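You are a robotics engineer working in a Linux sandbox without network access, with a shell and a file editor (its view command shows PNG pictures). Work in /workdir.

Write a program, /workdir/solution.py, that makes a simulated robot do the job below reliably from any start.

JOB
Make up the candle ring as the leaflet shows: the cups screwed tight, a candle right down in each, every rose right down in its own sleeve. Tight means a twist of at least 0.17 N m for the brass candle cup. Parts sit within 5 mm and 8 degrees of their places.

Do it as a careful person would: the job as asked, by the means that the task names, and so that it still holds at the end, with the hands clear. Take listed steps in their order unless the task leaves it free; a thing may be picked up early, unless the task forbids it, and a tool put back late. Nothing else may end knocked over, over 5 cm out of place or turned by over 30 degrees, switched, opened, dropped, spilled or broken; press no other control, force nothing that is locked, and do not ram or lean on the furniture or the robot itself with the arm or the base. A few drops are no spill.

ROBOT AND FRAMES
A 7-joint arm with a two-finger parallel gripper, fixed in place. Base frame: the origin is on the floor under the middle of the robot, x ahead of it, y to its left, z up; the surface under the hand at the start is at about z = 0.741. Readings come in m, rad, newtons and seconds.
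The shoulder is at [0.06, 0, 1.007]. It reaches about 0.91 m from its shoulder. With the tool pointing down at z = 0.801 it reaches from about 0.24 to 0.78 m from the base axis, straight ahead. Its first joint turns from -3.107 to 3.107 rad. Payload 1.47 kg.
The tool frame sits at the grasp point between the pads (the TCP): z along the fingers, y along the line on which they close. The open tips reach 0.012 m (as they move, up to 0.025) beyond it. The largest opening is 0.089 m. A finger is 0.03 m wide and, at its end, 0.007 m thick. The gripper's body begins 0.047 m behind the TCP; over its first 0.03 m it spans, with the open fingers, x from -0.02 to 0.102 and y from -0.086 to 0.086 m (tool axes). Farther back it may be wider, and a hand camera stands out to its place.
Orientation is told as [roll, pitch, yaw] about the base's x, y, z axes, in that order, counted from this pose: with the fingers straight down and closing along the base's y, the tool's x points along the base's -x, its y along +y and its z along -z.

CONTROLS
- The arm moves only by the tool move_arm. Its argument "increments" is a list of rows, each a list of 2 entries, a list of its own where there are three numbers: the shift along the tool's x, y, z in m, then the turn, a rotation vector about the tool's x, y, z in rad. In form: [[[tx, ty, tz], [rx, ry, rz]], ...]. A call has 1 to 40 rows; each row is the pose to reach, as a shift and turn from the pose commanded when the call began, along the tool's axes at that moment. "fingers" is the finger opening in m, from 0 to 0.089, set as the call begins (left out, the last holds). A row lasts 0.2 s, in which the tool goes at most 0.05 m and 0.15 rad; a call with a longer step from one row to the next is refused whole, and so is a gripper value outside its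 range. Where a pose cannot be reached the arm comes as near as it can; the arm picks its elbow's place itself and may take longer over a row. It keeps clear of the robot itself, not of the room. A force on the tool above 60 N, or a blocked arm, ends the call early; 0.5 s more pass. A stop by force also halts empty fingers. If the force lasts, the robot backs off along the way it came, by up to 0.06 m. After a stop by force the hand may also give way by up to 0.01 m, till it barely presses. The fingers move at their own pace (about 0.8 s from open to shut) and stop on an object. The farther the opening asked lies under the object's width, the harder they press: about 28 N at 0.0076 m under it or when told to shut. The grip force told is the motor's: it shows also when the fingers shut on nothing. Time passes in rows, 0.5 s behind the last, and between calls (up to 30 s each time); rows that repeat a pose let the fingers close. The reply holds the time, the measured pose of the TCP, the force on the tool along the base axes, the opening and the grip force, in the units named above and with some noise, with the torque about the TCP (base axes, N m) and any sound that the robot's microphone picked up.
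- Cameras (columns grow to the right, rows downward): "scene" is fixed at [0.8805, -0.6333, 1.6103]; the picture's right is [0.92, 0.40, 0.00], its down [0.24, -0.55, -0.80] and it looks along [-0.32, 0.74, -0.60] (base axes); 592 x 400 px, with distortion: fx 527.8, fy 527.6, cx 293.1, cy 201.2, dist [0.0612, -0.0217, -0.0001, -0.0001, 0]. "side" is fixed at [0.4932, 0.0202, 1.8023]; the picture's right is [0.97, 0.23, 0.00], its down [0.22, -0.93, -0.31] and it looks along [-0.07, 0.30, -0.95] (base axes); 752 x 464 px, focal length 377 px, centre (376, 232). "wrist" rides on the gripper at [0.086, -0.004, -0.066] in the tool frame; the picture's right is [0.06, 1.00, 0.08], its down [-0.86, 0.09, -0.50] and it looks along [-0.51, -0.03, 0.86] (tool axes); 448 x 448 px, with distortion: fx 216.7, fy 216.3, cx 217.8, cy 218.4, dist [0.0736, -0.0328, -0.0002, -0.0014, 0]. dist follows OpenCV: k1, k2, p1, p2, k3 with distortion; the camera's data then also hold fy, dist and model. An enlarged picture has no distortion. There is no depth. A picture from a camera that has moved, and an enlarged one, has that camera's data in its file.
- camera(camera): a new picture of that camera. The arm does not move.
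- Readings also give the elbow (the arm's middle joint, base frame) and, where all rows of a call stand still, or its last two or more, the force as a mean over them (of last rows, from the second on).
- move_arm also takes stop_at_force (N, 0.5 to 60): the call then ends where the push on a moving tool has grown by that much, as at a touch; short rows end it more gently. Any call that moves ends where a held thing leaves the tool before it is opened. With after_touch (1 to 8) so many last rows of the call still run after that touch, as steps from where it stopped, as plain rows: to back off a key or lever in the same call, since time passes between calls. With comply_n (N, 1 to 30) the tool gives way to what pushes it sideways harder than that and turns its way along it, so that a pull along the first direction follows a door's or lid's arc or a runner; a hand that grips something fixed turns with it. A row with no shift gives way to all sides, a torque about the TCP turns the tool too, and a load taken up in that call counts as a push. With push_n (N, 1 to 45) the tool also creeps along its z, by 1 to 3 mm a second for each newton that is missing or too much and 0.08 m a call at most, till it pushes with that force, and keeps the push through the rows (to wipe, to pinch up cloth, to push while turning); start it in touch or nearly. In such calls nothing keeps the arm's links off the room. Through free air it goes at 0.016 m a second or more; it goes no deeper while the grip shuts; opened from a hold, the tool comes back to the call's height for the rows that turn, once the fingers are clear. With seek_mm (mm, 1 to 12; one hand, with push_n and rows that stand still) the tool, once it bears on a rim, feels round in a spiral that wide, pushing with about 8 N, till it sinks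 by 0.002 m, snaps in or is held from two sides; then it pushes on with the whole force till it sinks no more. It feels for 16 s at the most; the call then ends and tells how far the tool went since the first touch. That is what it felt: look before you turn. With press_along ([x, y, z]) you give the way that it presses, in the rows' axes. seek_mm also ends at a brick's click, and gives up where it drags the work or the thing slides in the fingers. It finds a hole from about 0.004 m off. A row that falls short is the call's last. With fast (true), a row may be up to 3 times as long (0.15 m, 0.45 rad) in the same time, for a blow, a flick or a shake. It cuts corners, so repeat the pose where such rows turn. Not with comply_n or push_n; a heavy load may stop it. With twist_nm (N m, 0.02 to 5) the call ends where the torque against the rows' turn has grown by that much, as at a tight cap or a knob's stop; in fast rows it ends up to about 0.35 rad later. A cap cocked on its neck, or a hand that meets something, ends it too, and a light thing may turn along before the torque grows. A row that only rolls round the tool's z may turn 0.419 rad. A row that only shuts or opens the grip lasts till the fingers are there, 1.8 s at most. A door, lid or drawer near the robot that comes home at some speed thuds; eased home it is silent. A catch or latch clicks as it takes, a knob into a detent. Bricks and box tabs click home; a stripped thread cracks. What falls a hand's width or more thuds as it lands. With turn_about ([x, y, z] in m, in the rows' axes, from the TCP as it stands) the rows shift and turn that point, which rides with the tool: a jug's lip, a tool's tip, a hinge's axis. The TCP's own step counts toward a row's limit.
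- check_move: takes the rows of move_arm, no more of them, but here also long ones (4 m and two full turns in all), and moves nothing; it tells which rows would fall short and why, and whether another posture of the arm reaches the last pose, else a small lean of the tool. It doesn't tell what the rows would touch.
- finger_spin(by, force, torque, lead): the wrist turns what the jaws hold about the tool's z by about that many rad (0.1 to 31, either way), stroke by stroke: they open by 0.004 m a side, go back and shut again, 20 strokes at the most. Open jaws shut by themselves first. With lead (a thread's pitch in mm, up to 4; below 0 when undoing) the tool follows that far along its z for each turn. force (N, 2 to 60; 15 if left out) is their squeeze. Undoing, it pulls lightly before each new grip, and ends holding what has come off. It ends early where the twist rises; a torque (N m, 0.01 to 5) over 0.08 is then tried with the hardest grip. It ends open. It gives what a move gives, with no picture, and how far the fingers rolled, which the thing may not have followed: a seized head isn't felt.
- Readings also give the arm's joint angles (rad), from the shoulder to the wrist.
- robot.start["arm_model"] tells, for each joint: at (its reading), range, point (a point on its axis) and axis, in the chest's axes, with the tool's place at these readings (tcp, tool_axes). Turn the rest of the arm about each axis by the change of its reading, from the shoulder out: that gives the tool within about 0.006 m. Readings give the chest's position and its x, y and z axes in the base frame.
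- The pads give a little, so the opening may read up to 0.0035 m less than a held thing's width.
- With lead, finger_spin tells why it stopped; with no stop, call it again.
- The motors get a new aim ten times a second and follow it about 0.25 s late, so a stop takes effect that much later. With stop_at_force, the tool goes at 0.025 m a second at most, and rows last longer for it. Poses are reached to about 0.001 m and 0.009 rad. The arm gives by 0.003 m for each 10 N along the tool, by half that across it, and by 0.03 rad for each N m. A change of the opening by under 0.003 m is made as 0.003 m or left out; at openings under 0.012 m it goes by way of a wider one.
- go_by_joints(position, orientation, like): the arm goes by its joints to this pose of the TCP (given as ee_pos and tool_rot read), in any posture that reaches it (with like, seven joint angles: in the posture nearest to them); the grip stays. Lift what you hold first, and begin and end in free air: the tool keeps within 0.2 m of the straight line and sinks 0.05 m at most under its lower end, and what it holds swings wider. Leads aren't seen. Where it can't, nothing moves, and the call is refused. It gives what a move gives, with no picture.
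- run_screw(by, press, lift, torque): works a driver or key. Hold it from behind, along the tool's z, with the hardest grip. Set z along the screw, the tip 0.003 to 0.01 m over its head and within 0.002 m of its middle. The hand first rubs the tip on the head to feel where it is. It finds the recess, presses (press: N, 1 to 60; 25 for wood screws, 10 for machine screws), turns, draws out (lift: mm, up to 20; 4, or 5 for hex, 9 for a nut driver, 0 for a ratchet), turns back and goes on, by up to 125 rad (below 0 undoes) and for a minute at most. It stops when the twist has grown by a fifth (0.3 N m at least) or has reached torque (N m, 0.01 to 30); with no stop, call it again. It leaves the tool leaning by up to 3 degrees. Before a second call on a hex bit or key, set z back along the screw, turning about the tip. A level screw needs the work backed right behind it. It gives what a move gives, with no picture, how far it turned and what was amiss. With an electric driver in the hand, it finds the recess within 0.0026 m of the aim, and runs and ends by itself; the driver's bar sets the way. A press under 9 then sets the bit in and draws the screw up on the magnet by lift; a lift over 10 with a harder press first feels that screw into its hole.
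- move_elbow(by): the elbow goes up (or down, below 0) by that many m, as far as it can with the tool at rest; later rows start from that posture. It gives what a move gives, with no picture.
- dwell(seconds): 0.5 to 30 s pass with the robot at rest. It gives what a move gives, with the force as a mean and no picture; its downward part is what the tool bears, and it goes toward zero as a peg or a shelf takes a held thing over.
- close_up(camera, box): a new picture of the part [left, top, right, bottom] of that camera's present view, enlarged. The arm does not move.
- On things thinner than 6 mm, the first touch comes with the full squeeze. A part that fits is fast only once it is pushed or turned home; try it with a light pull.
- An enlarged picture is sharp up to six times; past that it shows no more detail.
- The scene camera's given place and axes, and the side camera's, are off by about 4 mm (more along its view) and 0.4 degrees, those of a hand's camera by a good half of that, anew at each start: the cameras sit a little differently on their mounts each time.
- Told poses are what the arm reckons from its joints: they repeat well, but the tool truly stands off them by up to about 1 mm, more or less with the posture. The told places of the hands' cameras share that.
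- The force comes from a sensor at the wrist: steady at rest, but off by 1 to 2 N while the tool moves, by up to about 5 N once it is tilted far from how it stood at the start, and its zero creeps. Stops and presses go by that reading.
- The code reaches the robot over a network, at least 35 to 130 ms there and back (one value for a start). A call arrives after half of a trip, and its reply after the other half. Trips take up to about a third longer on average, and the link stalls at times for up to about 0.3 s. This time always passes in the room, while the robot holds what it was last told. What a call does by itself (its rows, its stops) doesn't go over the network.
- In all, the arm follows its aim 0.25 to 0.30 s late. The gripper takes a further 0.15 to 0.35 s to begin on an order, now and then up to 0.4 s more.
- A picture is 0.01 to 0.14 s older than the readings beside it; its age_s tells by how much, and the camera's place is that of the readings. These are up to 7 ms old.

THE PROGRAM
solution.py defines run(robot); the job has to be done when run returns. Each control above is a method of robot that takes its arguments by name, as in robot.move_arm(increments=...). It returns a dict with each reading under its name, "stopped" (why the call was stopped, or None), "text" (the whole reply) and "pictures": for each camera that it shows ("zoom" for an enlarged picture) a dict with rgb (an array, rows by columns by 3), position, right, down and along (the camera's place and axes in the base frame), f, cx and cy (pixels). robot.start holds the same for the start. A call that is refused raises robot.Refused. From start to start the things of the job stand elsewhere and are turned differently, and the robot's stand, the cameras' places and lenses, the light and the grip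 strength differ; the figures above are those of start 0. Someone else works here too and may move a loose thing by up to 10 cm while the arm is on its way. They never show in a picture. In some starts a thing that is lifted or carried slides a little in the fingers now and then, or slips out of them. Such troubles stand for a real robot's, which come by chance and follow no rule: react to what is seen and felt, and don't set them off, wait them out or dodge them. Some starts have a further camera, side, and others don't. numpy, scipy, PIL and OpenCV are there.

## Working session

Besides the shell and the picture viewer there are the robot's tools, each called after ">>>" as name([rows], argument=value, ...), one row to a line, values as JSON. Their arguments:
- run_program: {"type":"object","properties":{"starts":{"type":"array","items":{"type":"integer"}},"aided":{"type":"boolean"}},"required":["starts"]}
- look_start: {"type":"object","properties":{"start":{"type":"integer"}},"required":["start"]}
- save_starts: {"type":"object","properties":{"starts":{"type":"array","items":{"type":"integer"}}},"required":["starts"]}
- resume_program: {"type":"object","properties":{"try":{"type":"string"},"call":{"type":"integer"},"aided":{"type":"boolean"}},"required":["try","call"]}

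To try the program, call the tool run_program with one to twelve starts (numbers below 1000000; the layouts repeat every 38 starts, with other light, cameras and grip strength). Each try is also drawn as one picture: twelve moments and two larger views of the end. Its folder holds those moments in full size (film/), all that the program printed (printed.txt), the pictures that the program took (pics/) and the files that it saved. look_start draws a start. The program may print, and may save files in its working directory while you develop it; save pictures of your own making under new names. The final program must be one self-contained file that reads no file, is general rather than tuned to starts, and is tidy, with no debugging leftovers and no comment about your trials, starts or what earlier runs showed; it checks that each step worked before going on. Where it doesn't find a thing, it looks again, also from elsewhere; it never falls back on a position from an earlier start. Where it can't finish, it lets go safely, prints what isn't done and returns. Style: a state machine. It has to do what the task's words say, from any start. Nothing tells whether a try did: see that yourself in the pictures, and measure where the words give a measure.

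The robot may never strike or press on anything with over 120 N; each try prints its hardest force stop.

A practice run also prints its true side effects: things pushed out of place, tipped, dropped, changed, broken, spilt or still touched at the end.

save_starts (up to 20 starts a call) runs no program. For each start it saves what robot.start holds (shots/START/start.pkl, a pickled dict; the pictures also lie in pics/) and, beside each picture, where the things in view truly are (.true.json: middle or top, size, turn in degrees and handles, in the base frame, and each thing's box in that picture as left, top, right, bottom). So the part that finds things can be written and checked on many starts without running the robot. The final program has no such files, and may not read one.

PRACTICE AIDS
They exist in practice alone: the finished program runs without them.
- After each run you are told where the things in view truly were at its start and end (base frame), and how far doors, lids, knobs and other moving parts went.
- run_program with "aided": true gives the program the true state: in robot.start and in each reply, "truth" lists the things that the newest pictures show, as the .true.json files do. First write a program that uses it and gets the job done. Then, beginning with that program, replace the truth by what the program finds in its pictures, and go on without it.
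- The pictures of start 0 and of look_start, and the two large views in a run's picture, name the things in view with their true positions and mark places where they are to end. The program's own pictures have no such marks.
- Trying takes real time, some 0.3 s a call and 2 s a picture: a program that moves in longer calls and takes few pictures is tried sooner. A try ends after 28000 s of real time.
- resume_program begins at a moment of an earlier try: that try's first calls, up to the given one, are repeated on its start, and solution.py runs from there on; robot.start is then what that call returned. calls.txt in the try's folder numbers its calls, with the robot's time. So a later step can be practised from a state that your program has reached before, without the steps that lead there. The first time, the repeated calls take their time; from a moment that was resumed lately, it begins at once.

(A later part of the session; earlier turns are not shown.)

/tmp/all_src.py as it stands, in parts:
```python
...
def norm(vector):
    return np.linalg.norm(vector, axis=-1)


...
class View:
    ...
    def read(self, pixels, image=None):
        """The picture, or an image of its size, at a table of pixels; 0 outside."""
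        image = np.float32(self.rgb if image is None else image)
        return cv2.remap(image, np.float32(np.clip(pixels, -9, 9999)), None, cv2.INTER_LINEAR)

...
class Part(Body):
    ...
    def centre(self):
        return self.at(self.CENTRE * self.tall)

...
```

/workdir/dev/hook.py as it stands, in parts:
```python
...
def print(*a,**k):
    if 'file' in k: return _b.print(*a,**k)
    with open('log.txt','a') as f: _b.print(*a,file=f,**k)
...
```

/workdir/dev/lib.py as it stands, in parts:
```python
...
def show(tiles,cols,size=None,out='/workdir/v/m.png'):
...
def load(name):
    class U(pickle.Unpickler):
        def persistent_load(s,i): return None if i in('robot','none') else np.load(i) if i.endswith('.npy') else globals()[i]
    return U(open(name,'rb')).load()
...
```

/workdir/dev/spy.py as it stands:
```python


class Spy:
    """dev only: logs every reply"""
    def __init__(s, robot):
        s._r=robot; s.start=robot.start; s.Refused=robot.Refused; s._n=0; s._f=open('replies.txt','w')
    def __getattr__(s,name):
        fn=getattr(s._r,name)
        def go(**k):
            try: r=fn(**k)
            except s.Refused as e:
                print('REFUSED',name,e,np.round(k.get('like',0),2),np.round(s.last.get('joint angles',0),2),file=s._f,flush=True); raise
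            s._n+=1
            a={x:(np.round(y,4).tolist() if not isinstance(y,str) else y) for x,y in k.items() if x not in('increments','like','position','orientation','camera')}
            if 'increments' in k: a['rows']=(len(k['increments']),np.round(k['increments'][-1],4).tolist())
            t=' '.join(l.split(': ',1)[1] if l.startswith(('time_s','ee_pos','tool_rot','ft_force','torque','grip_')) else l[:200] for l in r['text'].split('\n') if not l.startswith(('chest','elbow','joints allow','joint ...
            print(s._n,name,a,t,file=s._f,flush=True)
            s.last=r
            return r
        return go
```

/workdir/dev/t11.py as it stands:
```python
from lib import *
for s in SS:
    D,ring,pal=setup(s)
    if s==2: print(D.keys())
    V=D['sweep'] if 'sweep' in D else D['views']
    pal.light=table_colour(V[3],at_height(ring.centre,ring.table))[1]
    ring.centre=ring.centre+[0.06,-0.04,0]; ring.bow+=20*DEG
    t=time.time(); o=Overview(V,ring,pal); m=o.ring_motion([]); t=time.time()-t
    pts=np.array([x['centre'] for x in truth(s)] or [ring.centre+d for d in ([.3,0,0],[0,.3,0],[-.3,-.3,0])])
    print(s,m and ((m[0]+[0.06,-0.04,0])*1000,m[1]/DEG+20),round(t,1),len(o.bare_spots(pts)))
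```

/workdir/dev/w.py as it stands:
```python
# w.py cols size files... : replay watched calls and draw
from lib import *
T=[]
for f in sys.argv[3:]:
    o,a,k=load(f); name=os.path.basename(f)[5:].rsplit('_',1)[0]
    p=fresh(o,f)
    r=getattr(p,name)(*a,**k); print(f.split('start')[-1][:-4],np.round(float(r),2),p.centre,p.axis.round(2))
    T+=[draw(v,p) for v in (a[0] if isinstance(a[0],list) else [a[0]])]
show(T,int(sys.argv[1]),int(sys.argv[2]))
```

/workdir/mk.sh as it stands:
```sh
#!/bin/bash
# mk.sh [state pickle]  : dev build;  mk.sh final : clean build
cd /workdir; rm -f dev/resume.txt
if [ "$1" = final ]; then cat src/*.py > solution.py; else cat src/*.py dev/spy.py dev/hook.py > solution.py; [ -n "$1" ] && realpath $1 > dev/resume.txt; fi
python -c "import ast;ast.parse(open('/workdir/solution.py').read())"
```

```bash
cd /workdir/dev && sed -i "s/V=D\['sweep'\].*/V=D['survey']/" t11.py && python t11.py
```

```text
dict_keys(['ring', 'palette', 'fix', 'lens', 'survey', 'leaf'])
2 (array([0., 0., 0.]), 0.0) 4.0 54
3 (array([0., 0., 0.]), 0.0) 2.6 42
4 (array([0., 0., 0.]), 0.0) 2.5 86
5 (array([0., 0., 0.]), 0.0) 3.1 39
7 (array([0., 0., 0.]), 1.0) 3.0 79
8 (array([0., 0., 0.]), 0.0) 3.0 100
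9 (array([0., 0., 0.]), 0.0) 2.9 115
10 (array([0., 2., 0.]), 0.0) 2.6 48
12 (array([0., 0., 0.]), 0.0) 2.8 93
13 (array([0., 0., 0.]), 0.0) 3.0 135
```

```bash
cd /workdir && python - <<'E'
s=open('dev/spy.py').read()
s=s.replace("            s.last=r\n","""            s.last=r
            if name=='close_up':
                for t in (r.get('truth') or []):
                    try:
                        c=np.array(t.get('centre',t.get('top'))); L=s._seen.setdefault(t['name'],[])
                        if not L or norm(np.array(L)-c).min()>0.003: L.append(c); print(s._n,t['name'],c,t.get('size'),t.get('turn',t.get('yaw_deg')),file=s._t,flush=True)
                    except Exception as e: print('ERR',e,str(t)[:300],file=s._t,flush=True)
""").replace("s._n=0;","s._n=0; s._seen={}; s._t=open('truth.txt','w');")
open('dev/spy.py','w').write(s)
E
./mk.sh
```

```text
(no output)
```

>>> run_program(starts=[1,11], aided=true)

```text
start 1: the program ran to its end; ended at 1006 s after 605 calls; force stops 0; side effects: none; picture: runs/018_start1/film.png
truly, at the start (base frame, m): vine candle ring middle [0.474, 0.271, 0.837], turned -49.0 degrees; cream taper candle middle [0.684, 0.181, 0.87], turned 0.0 degrees; cream taper candle middle [0.721, 0.104, 0.87], turned 41.0 degrees; cream taper candle middle [0.757, 0.027, 0.87], turned -130.0 degrees; pink rose pick middle [0.046, 0.453, 0.834], turned 139.0 degrees; yellow rose pick middle [0.164, 0.366, 0.834], turned -12.0 degrees; purple rose pick middle [0.322, 0.632, 0.834], turned -162.0 degrees; purple rose pick middle [0.106, 0.544, 0.834], turned 147.0 degrees; yellow rose pick middle [0.206, 0.262, 0.834], turned -139.0 degrees; pink rose pick middle [0.276, 0.524, 0.834], turned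 -48.0 degrees; brass candle cup middle [0.444, 0.031, 0.819], turned -83.0 degrees; brass candle cup middle [0.55, 0.005, 0.819], turned 127.0 degrees; brass candle cup middle [0.653, -0.093, 0.819], turned 66.0 degrees
truly, at the end (base frame, m):

start 11: the program ran to its end; ended at 1225 s after 785 calls; force stops 0; side effects: none; picture: runs/018_start11/film.png
truly, at the start (base frame, m): vine candle ring middle [0.482, 0.27, 0.705], turned -62.0 degrees; cream taper candle middle [0.695, 0.121, 0.74], turned 26.0 degrees; cream taper candle middle [0.723, 0.054, 0.74], turned 128.0 degrees; cream taper candle middle [0.752, -0.013, 0.74], turned -133.0 degrees; pink rose pick middle [0.287, 0.677, 0.685], turned 127.0 degrees; yellow rose pick middle [0.117, 0.481, 0.685], turned -119.0 degrees; purple rose pick middle [0.433, 0.457, 0.685], turned -21.0 degrees; purple rose pick middle [0.397, 0.589, 0.685], turned 45.0 degrees; yellow rose pick middle [0.241, 0.319, 0.685], turned -51.0 degrees; pink rose pick middle [0.195, 0.426, 0.685], turned -80.0 degrees; brass candle cup middle [0.535, 0.07, 0.686], turned 72.0 degrees; brass candle cup middle [0.501, -0.036, 0.686], turned -65.0 degrees; brass candle cup middle [0.572, -0.045, 0.686], turned 46.0 degrees; candle block middle [0.723, 0.054, 0.682], turned -67.0 degrees; word block middle [0.918, -0.016, 0.733], turned 69.0 degrees
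truly, at the end (base frame, m): vine candle ring middle [0.482, 0.27, 0.705], turned -62.0 degrees; cream taper candle middle [0.695, 0.121, 0.74], turned 26.0 degrees; cream taper candle middle [0.723, 0.054, 0.74], turned 128.0 degrees; cream taper candle middle [0.752, -0.013, 0.74], turned -133.0 degrees; pink rose pick middle [0.287, 0.677, 0.685], turned 127.0 degrees; yellow rose pick middle [0.117, 0.481, 0.685], turned -119.0 degrees; purple rose pick middle [0.433, 0.457, 0.685], turned -21.0 degrees; purple rose pick middle [0.397, 0.589, 0.685], turned 45.0 degrees; yellow rose pick middle [0.241, 0.319, 0.685], turned -51.0 degrees; pink rose pick middle [0.195, 0.426, 0.685], turned -80.0 degrees; brass candle cup middle [0.609, -0.039, 0.685], turned 165.0 degrees; brass candle cup middle [0.574, 0.319, 0.745], turned -165.0 degrees; brass candle cup middle [0.48, 0.169, 0.745], turned -95.0 degrees; rose pick block middle [0.275, 0.49, 0.681], turned -40.0 degrees; candle ring leaflet middle [0.65, 0.535, 0.796], turned -47.0 degrees
```

```bash
cd /workdir && grep -v seen runs/018_start1/log.txt | cut -c1-110 | sed 's/  */ /g'; echo; grep -v seen runs/018_start11/log.txt | cut -c1-110| sed 's/  */ /g' | head -50; grep cup runs/018_start11/truth.txt | tail -4
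```

```text
[26 survey 29s] None
 ring motion (array([0., 0., 0.]), 0.0)
[146 pick 190s] the cup at 60 degrees from the bow slant 0 cost 0.73
 hold 0.98 [-0.5 -0.1 -1.3] [ 0.009 0.003 -1. ] 0.0316
 ring [100 140 60 20 100 60] [0.6 0.9 1.5] -0.04 res 0.5
 hold 0.98 [0.2 0.2 0.3] [ 0.005 0.002 -1. ] 0.0316
 dip sunk 6.6 -> 6.6 of 6.6 off [-0.5 -0.3] [-1.37 -0.57 3.51]
 ring [100 140 220 60] [ 0.2 1.5 -0.1] -0.16 res 0.8
 ring [100 140 220 60] [ 0.2 0. -0.2] 0.02 res 0.8
 turned 15.6 + of 5.2
 twists [17 16 18 19 21 21 21 23 23 23 44 44]
 ring [100 60] [-0.1 0.1 -0.2] 0.35 res 0.5
[207 pick 323s] the cup at 180 degrees from the bow slant 0 cost 0.53
 hold 0.96 [ 0.7 0.2 -0.3] [ 0.009 -0.002 -1. ] 0.0319
 ring [140 220 260 180 140 220 180] [-1.7 -1.6 0.4] -0.03 res 0.4
 hold 0.98 [-0.2 0. 0.4] [ 0.008 -0.002 -1. ] 0.0319
 dip sunk 6.5 -> 6.5 of 6.6 off [0.8 0.2] [-0.99 -0.76 3.27]
 ring [100 140 180] [-0.8 -1.2 -0. ] 0.48 res 0.4
 ring [100 140 180] [ 0.2 -0.3 -0.1] -0.0 res 0.3
 turned 15.6 + of 5.2
 twists [16 16 15 18 21 19 23 25 25 25 26 25 38 37]
 ring [140 180 300] [-0.5 0.9 -0.1] -0.57 res 0.6
[270 pick 467s] the cup at 300 degrees from the bow slant 0 cost 1.39
 hold 0.95 [ 0.2 -0. 0. ] [ 0.004 -0.003 -1. ] 0.0319
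 ring [260 300 260 340 300] [ 1.8 -0.4 0.8] -0.06 res 1.1
 hold 1.0 [-0.4 -0.3 0.2] [ 0.005 -0.003 -1. ] 0.0319
 dip sunk 7.1 -> 7.1 of 6.6 off [-0.4 0.1] [-1.37 -1. 3.46]
 ring [260 300] [-0.5 -0.7 0.2] -0.11 res 0.4
 ring [260 300] [-0.3 -0.2 0.2] -0.04 res 0.3
 turned 15.6 + of 5.2
 twists [14 13 16 16 19 20 18 22 23 20 2 15 13 9 8 7 -2 -3 10 21 21 21 23 24]
 ring [260 300] [ 0.9 0.8 -0.3] 0.17 res 0.9
[342 pick 614s] the pink rose at 140 degrees from the bow slant 30 cost 0.70
 hold 1.0 [ 3.5 -0.2 0.8] [-0.522 0.01 -0.853] 0.0444
 ring [140 180 140 180] [-4.4 -1.1 -0.4] -0.09 res 1.3
 hold 1.0 [0.1 0.1 0.6] [-0.521 0.008 -0.853] 0.0444
 dip sunk 24.8 -> 24.8 of 24.0 off [ 0.3 -0.4] [-2.1 -0.28 3.65]
[366 pick 646s] the pink rose at 220 degrees from the bow slant 30 cost 0.59
 hold 1.0 [0.5 0.5 0.6] [-0.503 -0.008 -0.864] 0.0451
 ring [220 260 180 220 260 180] [ 1. -0.9 -0.7] -0.16 res 1.3
 hold 1.0 [-0.1 0.2 0.5] [-0.501 -0.01 -0.865] 0.0451
 dip sunk 24.3 -> 24.3 of 24.0 off [0.2 0.1] [-1.88 -1.4 3.62]
 ring [260 180] [-0.8 0.3 -0.3] -0.09 res 0.4
[388 pick 677s] the yellow rose at 100 degrees from the bow slant 30 cost 0.50
 hold 1.0 [ 0.6 0.6 -0.2] [-0.506 -0.013 -0.863] 0.0451
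 ring [100 60 100 60] [1.5 4.3 0.4] 0.18 res 0.9
 hold 1.0 [-0.4 0.2 -0.2] [-0.503 -0.013 -0.864] 0.0451
 dip sunk 24.3 -> 24.3 of 24.0 off [0.1 0. ] [0.32 1.22 3.72]
[415 pick 710s] the yellow rose at 260 degrees from the bow slant 30 cost 0.60
 hold 1.0 [2. 0.4 0.6] [-0.514 -0.013 -0.858] 0.0451
 ring [ 20 260 300 20 260 340 300] [-0. -2.3 0.6] 0.14 res 1.2
 hold 1.0 [-0.5 0. 0.2] [-0.51 -0.017 -0.86 ] 0.0451
 dip sunk 24.4 -> 24.4 of 24.0 off [0.3 0.1] [0.25 1.59 3.64]
 ring [ 20 340 300] [-0.3 1. -0. ] -0.06 res 0.2
[440 pick 747s] the purple rose at 20 degrees from the bow slant 30 cost 0.44
 hold 1.0 [1.6 1.1 1.1] [-0.505 -0.021 -0.863] 0.0444
 ring [ 20 340 60 20 340 60] [ 2. 0.9 -0.6] 0.2 res 0.7
 hold 1.0 [-0.2 -0.5 0.8] [-0.502 -0.019 -0.865] 0.0444
 dip sunk 2.7 -> 10.4 of 24.0 off [-0.4 -0.5] [ 0.49 -0.39 0.26]
 dip sunk 0.1 -> 0.1 of 24.0 off [-1.2 -4. ] [-0.06 -0.05 4.08]
 seek [ 1.5 3.6 -24.5] sight [-0.23 -0.81 -0.55] sunk 24.5
 ring [340 60] [-0.9 0.2 -0.3] 0.04 res 0.4
[469 pick 797s] the purple rose at 340 degrees from the bow slant 30 cost 0.54
 hold 1.0 [0.8 0.5 0.7] [-0.503 -0.009 -0.864] 0.0451
 ring [340 60 340 60] [ 0.9 -0.6 1.2] -0.26 res 0.8
 hold 1.0 [0. 0. 0.5] [-0.502 -0.008 -0.865] 0.0451
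 dip sunk 2.9 -> 8.6 of 24.0 off [-0.1 -0.4] [ 1.4 -0.27 0.81]
 dip sunk 0.7 -> 0.7 of 24.0 off [ 0.2 -4.8] [0.46 0.35 3.83]
 seek [ -0.2 4.8 -24.7] sight [-0.01 -0.84 -0.54] sunk 25.4
[498 pick 847s] the candle at 60 degrees from the bow slant 0 cost 0.61
 hold 1.0 [-1.1 0.4 1. ] [ 0.005 0.002 -1. ] 0.0221
 ring [60 60] [-0.4 1.1 0.2] -0.07 res 0.2
 hold 0.87 [ 3.2 -0.9 7.8] [-0.031 0.011 -0.999] 0.0221
insert: the candle passed beside its seat
[523 recover 881s] the candle at 60 degrees from the bow
 hold 0.98 [-3.2 0.5 -7.2] [ 0.014 0.003 -1. ] 0.0221
 ring [60 60] [-0. -0.9 -1. ] -0.07 res 0.1
 hold 0.98 [ 0.4 0.1 -1.1] [ 0.011 0.002 -1. ] 0.0221
 dip sunk 21.1 -> 21.1 of 22.4 off [ 0.1 -0.3] [-0.59 -0.14 3.3 ]
[540 pick 908s] the candle at 180 degrees from the bow slant 0 cost 0.63
 hold 1.0 [ 0.4 -0.5 -1.9] [-0.004 0.013 -1. ] 0.0221
 ring [180 180] [-1.3 -1.1 0.8] -0.01 res 0.3
 hold 1.0 [-0. 0.2 -0.6] [-0. 0.012 -1. ] 0.0221
 dip sunk 20.5 -> 20.5 of 22.4 off [-0.4 0.4] [-0.66 -0.35 3.29]
[563 pick 937s] the candle at 300 degrees from the bow slant 10 cost 0.87
 hold 0.94 [-0.7 -0.4 2. ] [-0.163 0.004 -0.987] 0.0216
 ring [300 300] [ 2.7 -1.4 -0.6] 0.18 res 0.5
 hold 0.94 [-0.3 0.2 0.4] [-0.16 0.001 -0.987] 0.0216
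 dip sunk 2.2 -> 2.2 of 22.4 off [0.6 0. ] [-0.5 -0.96 3.75]
 dip sunk 2.4 -> 2.5 of 22.4 off [-1.1 0.5] [-0.7 -1.3 3.32]
 seek [ -2.5 -0.7 -21.4] sight [-0.59 0. -0.81] sunk 23.8
[592 review 980s] None
 NOT SHOWN 599 cup
 NOT SHOWN 599 cup
 NOT SHOWN 599 cup
 NOT SHOWN 599 cup
 review doubts the cup at 300 degrees from the bow
 NOT SHOWN 605 pink rose
 NOT SHOWN 605 yellow rose
 NOT SHOWN 605 yellow rose
 NOT SHOWN 605 yellow rose
 NOT SHOWN 605 yellow rose
 NOT SHOWN 605 purple rose
 NOT SHOWN 605 candle
[605 finish 993s] None
The candle ring is made up.

[28 survey 30s] None
 ring motion (array([0. , 0.002, 0. ]), 0.0)
[159 pick 203s] the cup at 60 degrees from the bow slant 0 cost 0.68
 hold 1.0 [ 0.2 0.1 -2. ] [ 0.001 0.001 -1. ] 0.0276
 ring [ 20 100 140 60 20 60] [-1. 2.5 3.1] 0.07 res 0.9
 hold 1.0 [-0.1 0.1 -0.1] [-0. 0.001 -1. ] 0.0276
 dip sunk 6.1 -> 6.1 of 7.2 off [0.1 0.2] [-1.13 -0.61 3.11]
 ring [20 60] [ 1.2 -0.6 0.3] -0.09 res 1.3
 ring [20 60] [-0.3 0.1 0.2] 0.03 res 1.0
 turned 20.7 + of 5.2
 twists [10 12 15 15 18 20 20 23 21 24 27 27 29 29]
 ring [ 20 100 60] [ 0.2 1.7 -0.5] -0.1 res 0.8
[228 pick 356s] the cup at 180 degrees from the bow slant 0 cost 0.50
carry: the cup slipped out of the fingers
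[236 recover 368s] the cup at 180 degrees from the bow
[237 survey 369s] the cup at 180 degrees from the bow
 ring motion (array([ 0. , -0.002, 0. ]), 0.0)
[304 pick 454s] the cup at 180 degrees from the bow slant 0 cost 0.70
 hold 1.0 [0. 0.3 1.2] [-0. -0.008 -1. ] 0.0273
 ring [220 180 100 220 180] [-2. -2.9 1.2] 0.08 res 1.5
 hold 1.0 [-0.1 0.2 0.2] [ 0. -0.008 -1. ] 0.0273
 dip sunk 7.3 -> 7.3 of 7.2 off [-0.1 -0.5] [-1.79 -1. 3.42]
 ring [140 220 180] [ 0.1 -0.3 0.1] -0.23 res 1.7
 ring [220 180] [-0.3 0.1 0.2] 0.01 res 0.5
 turned 20.2 + of 4.9
 twists [13 13 15 16 19 18 15 13 11 7 3 14 19 21 21 19 23 24 23 25 26 25 24 35]
 ring [220 180] [ 1.4 -0. -0.3] 0.77 res 0.8
choose: no loose cup was found
[380 recover 630s] the cup at 300 degrees from the bow
[380 survey 630s] the cup at 300 degrees from the bow
 ring motion (array([0.002, 0. , 0. ]), 0.0)
choose: no loose cup was found
[436 recover 703s] the cup at 300 degrees from the bow
[436 survey 703s] the cup at 300 degrees from the bow
 ring motion (array([0.002, 0. , 0. ]), 0.0)
choose: no loose cup was found
[493 recover 781s] the cup at 300 degrees from the bow
[493 survey 781s] the cup at 300 degrees from the bow
 ring motion (array([0.002, 0. , 0. ]), 0.0)
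choose: no loose cup was found
[549 recover 858s] the cup at 300 degrees from the bow
[549 survey 858s] the cup at 300 degrees from the bow
 ring motion (array([0.002, 0. , 0. ]), 0.0)
choose: no loose cup was found
[607 recover 936s] the cup at 300 degrees from the bow
[607 survey 936s] the cup at 300 degrees from the bow
 ring motion (array([0.002, 0. , 0. ]), 0.0)
choose: no loose cup was found
[663 recover 1006s] the cup at 300 degrees from the bow
[663 survey 1006s] the cup at 300 degrees from the bow
317 brass candle cup [0.576 0.324 0.8  ] [0.043, 0.043, 0.04] None
319 brass candle cup [0.573 0.319 0.771] [0.043, 0.043, 0.04] None
326 brass candle cup [0.574 0.319 0.749] [0.043, 0.043, 0.04] None
380 brass candle cup [0.574 0.319 0.745] [0.043, 0.043, 0.04] None
```

View /workdir/runs/018_start1/film.png

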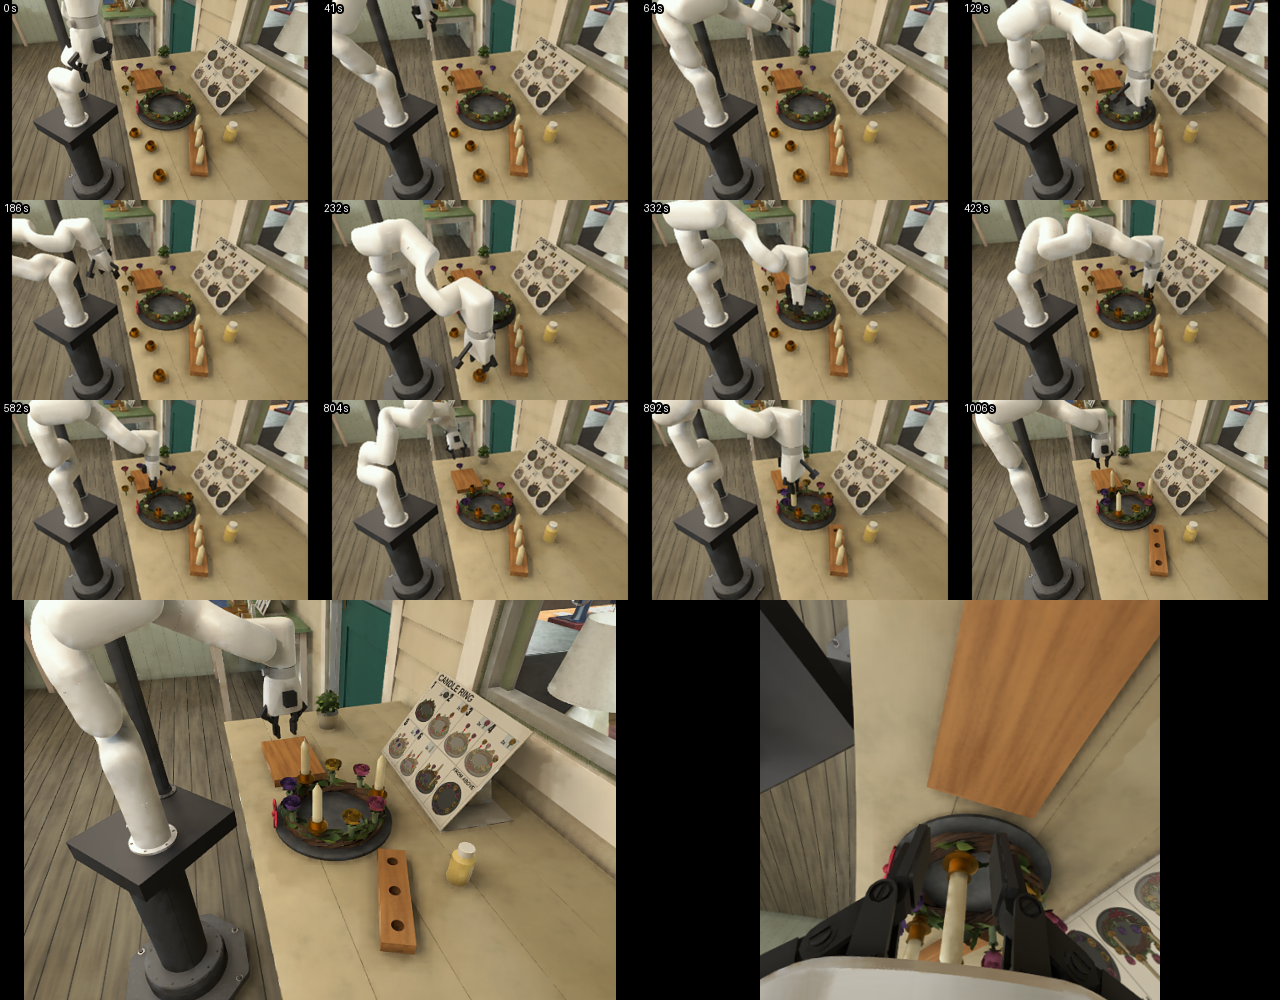

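```bash
cd /workdir && cat > dev/r.sh <<'E'
#!/bin/bash
# r.sh run from to
awk -v a=$2 -v b=$3 '$1>=a && $1<=b && $2!="close_up"' /workdir/runs/$1/replies.txt | sed "s/'press_along': \[[^]]*\], //; s/'//g; s/move_arm //; s/0\.0, /0,/g; s/, /,/g; s/stopped in row \([0-9]*\): the force on the tool changed.*/TOUCH/" | cut -c1-${4:-260}
E
chmod +x dev/r.sh; dev/r.sh 018_start11 232 237 500; dev/r.sh 018_start1 313 334 | cut -c1-200; dev/r.sh 018_start11 352 353 600
```

```text
232 {stop_at_force: 4.0,rows: (13,[[-0.0007,-0.0008,0.06],[-0.0015,-0.0009,0.0004]])} 409.6 [0.5342,0.0698,0.7177] [-0.002,0.004,-2.618] [0.1,0.0,-0.1] [-0.01,0.03,-0.01] 0.0481 0.0
233 {fingers: 0,rows: (1,[[0,0,0],[0,0,0]])} 411.6 [0.5332,0.0701,0.7178] [-0.002,0.004,-2.618] [0.3,0.0,0.5] [-0.03,0.04,-0.01] 0.0268 27.8
234 {stop_at_force: 12,rows: (13,[[0.0002,-0.0001,-0.06],[0,0,0.0]])} 414.9 [0.5333,0.0702,0.7776] [0.0,0.004,-2.618] [0.1,0.0,-0.7] [-0.01,0.02,-0.01] 0.0268 28.0
235 go_by_joints {} 416.0 [0.534,0.0716,0.8081] [0.0,0.004,-2.618] [0.1,-0.1,-0.7] [0.01,0.02,-0.01] 0.0268 28.3
236 go_by_joints {} 417.5 [0.5769,0.2658,0.8299] [-0.015,0.002,-2.209] [-2.5,4.1,-0.9] [-0.41,-0.2,-0.01] 0.0 22.9 stopped: the held thing left the tool; the commanded pose is now the measured one
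237 {fingers: 0.0477,rows: (1,[[0,0,0],[0,0,0]])} 418.9 [0.5804,0.2567,0.8301] [-0.007,-0.004,-2.222] [0.1,-0.1,-0.3] [0.0,0.04,-0.01] 0.0473 0.1
313 {rows: (15,[[0,0,0.0],[0,0,-5.2]])} 559.0 [0.362,0.3113,0.907] [0.003,0.003,0.386] [0.2,0.3,-0.7] [-0.02,0.02,0.0] 0.0524 0.1
314 {fingers: 0,rows: (1,[[0,0,0],[0,0,0]])} 561.0 [0.3623,0.3109,0.9068] [0.003,0.003,0.386] [0.5,-1.0,-0.3] [-0.01,0.01,0.01] 0.0319 28.2
315 {push_n: 3,twist_nm: 0.1,rows: (40,[[0,0,0.0],[0,0,5.2]])} 565.2 [0.3626,0.3116,0.9065] [-0.002,0.003,-1.919] [0.7,0.4,0.1] [0.0,0.03,-0.14] 0.0319 28.1 stopped in row 18: the torque grew by the a
316 {rows: (3,[[0,0,0.0],[0,0,0.025]])} 566.4 [0.3627,0.3116,0.9065] [-0.002,0.003,-1.934] [0.3,-0.4,-0.5] [0.07,-0.01,0.14] 0.0319 27.8
317 {rows: (3,[[0,0,0.0],[0,0,0.025]])} 567.7 [0.3627,0.3116,0.9065] [-0.002,0.003,-1.958] [0.4,0.1,-0.5] [-0.02,0.04,0.13] 0.0319 27.9
318 {rows: (3,[[0,0,0.0],[0,0,0.025]])} 568.9 [0.3627,0.3116,0.9065] [-0.002,0.004,-1.986] [0.4,-0.2,-0.5] [0.01,0.05,0.16] 0.0319 28.6
319 {rows: (3,[[0,0,0.0],[0,0,0.025]])} 570.1 [0.3627,0.3116,0.9065] [-0.002,0.003,-2.007] [0.2,0.2,-0.2] [-0.04,0.01,0.16] 0.0319 28.0
320 {rows: (3,[[0,0,0.0],[0,0,0.025]])} 571.4 [0.3627,0.3115,0.9065] [-0.002,0.004,-2.033] [0.3,-0.2,-0.5] [0.0,0.03,0.19] 0.0319 27.2
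321 {rows: (3,[[0,0,0.0],[0,0,0.025]])} 572.6 [0.3627,0.3115,0.9065] [-0.002,0.003,-2.058] [0.3,-0.1,-0.3] [0.0,0.06,0.2] 0.0319 28.0
322 {rows: (3,[[0,0,0.0],[0,0,0.025]])} 573.8 [0.3627,0.3115,0.9065] [-0.003,0.004,-2.084] [0.3,-0.1,-0.5] [0.01,0.04,0.18] 0.0319 28.2
323 {rows: (3,[[0,0,0.0],[0,0,0.025]])} 575.0 [0.3628,0.3115,0.9065] [-0.003,0.003,-2.103] [0.5,-0.3,-0.8] [0.01,0.07,0.22] 0.0319 27.7
324 {rows: (3,[[0,0,0.0],[0,0,0.025]])} 576.2 [0.3628,0.3116,0.9065] [-0.003,0.004,-2.128] [0.6,0.2,-0.6] [-0.01,0.04,0.23] 0.0319 27.9
325 {rows: (3,[[0,0,0.0],[0,0,0.025]])} 577.5 [0.3628,0.3116,0.9065] [-0.003,0.004,-2.156] [0.3,0.0,-0.2] [-0.01,0.02,0.2] 0.0324 28.5
326 {rows: (3,[[0,0,0.0],[0,0,0.025]])} 578.7 [0.3629,0.3117,0.9065] [-0.004,0.004,-2.187] [0.0,0.1,-0.6] [0.0,0.01,0.02] 0.0319 27.7
327 {rows: (3,[[0,0,0.0],[0,0,0.025]])} 579.9 [0.3629,0.3117,0.9065] [-0.004,0.004,-2.21] [0.2,0.0,-0.4] [0.01,-0.01,0.15] 0.0319 28.0
328 {rows: (3,[[0,0,0.0],[0,0,0.025]])} 581.1 [0.363,0.3117,0.9064] [-0.002,0.003,-2.237] [0.3,0.0,-0.5] [0.01,0.04,0.13] 0.0319 28.3
329 {rows: (3,[[0,0,0.0],[0,0,0.025]])} 582.3 [0.363,0.3117,0.9064] [-0.002,0.003,-2.262] [0.1,0.2,-0.5] [-0.02,-0.01,0.09] 0.0319 28.1
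330 {rows: (3,[[0,0,0.0],[0,0,0.025]])} 583.6 [0.363,0.3118,0.9064] [-0.002,0.006,-2.29] [0.4,0.1,-0.5] [0.0,0.03,0.08] 0.0319 28.0
331 {rows: (3,[[0,0,0.0],[0,0,0.025]])} 584.8 [0.363,0.3118,0.9064] [-0.001,0.005,-2.314] [0.3,0.0,-0.6] [0.0,0.03,0.07] 0.0316 27.8
332 {rows: (3,[[0,0,0.0],[0,0,0.025]])} 586.0 [0.3631,0.3118,0.9064] [-0.002,0.005,-2.335] [0.4,0.0,-0.4] [0.02,0.05,-0.02] 0.0316 28.4
333 {rows: (3,[[0,0,0.0],[0,0,0.025]])} 587.2 [0.3631,0.3117,0.9064] [-0.002,0.005,-2.363] [0.2,0.2,-0.4] [-0.02,0.02,-0.03] 0.0316 28.0
334 {rows: (3,[[0,0,0.0],[0,0,0.025]])} 588.5 [0.3629,0.3116,0.9065] [-0.002,0.007,-2.388] [2.8,1.4,-0.6] [0.02,0.05,0.1] 0.0312 27.7
352 {fingers: 0,rows: (1,[[0,0,0],[0,0,0]])} 621.2 [0.5743,0.3189,0.78] [-0.003,-0.002,-0.146] [0.4,0.8,0.1] [-0.06,0.05,-0.01] 0.0276 27.6
353 {push_n: 3,twist_nm: 0.1,rows: (37,[[0,0,0.0],[0,0,4.9]])} 625.0 [0.5744,0.3191,0.7798] [0.0,-0.005,-1.545] [0.1,0.5,0.5] [-0.05,0.0,-0.13] 0.0276 27.6 stopped in row 11: the torque grew by the amount asked; the commanded pose is now the measured one
```

```bash
cd /workdir/dev && grep cup ../runs/018_start11/truth.txt | cut -c1-50| sed -n '4,12p'; ls ../runs/018_start11/w | grep measure_cup | tr '\n' ' '; python - <<'E'
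from lib import *
T=[]
for f in sorted(glob.glob('../runs/018_start11/w/*measure_cup*')):
    o,a,k=load(f)
    if norm(o.centre[:2]-[.609,-.039])<.03 and int(f.split('/')[-1][:4])>237 and len(T)<6: T+=[v.rgb for v in a[0]]; print(f,o.centre)
show(T,6,300)
E
```

```text
167 brass candle cup [0.48  0.167 0.805] [0.043, 0
170 brass candle cup [0.47  0.123 0.807] [0.043, 0
172 brass candle cup [0.48  0.167 0.797] [0.043, 0
174 brass candle cup [0.479 0.168 0.769] [0.043, 0
180 brass candle cup [0.479 0.169 0.749] [0.043, 0
228 brass candle cup [0.48  0.169 0.745] [0.043, 0
239 brass candle cup [ 0.609 -0.039  0.685] [0.043
312 brass candle cup [0.577 0.321 0.804] [0.043, 0
315 brass candle cup [0.535 0.301 0.811] [0.043, 0
0096_measure_cup.pkl 0106_measure_cup.pkl 0114_measure_cup.pkl 0122_measure_cup.pkl 0128_measure_cup.pkl 0288_measure_cup.pkl 0296_measure_cup.pkl 0304_measure_cup.pkl 0428_measure_cup.pkl 0436_measure_cup.pkl 0485_measure_cup.pkl 0493_measure_cup.pkl 0543_measure_cup.pkl 0549_measure_cup.pkl 0599_measure_cup.pkl 0607_measure_cup.pkl 0655_measure_cup.pkl 0663_measure_cup.pkl 0714_measure_cup.pkl 0724_measure_cup.pkl 0777_measure_cup.pkl 0785_measure_cup.pkl ../runs/018_start11/w/0288_measure_cup.pkl [ 0.6164 -0.0382  0.6833]
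../runs/018_start11/w/0428_measure_cup.pkl [ 0.616  -0.035   0.6845]
```

View /workdir/v/m.png

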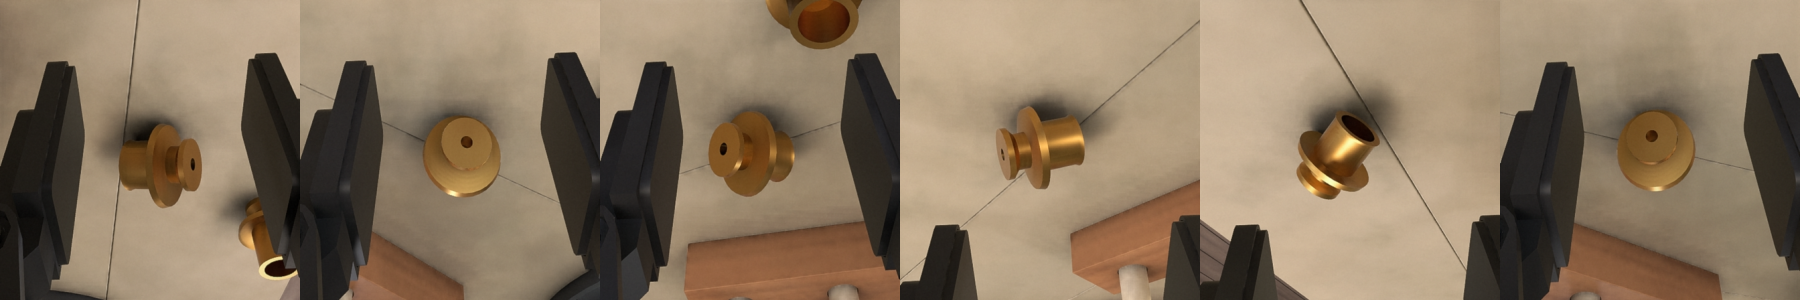

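```bash
cd /workdir/dev && python w.py 5 360 ../runs/018_start1/w/05{0,1,2}*in_hand_candle* ../runs/018_start1/w/05[67]*in_hand_candle* | cut -c1-90
```

```text
1/w/0509_measure_in_hand_candle 1.0 [0.4978 0.154  1.0042] [0.   0.01 1.  ]
1/w/0516_measure_in_hand_candle 0.87 [0.4981 0.1558 0.9739] [-0.01 -0.03  1.  ]
1/w/0527_measure_in_hand_candle 0.98 [0.4979 0.155  1.0118] [0.04 0.01 1.  ]
1/w/0574_measure_in_hand_candle 0.94 [0.3612 0.3135 1.0029] [ 0.01 -0.01  1.  ]
```

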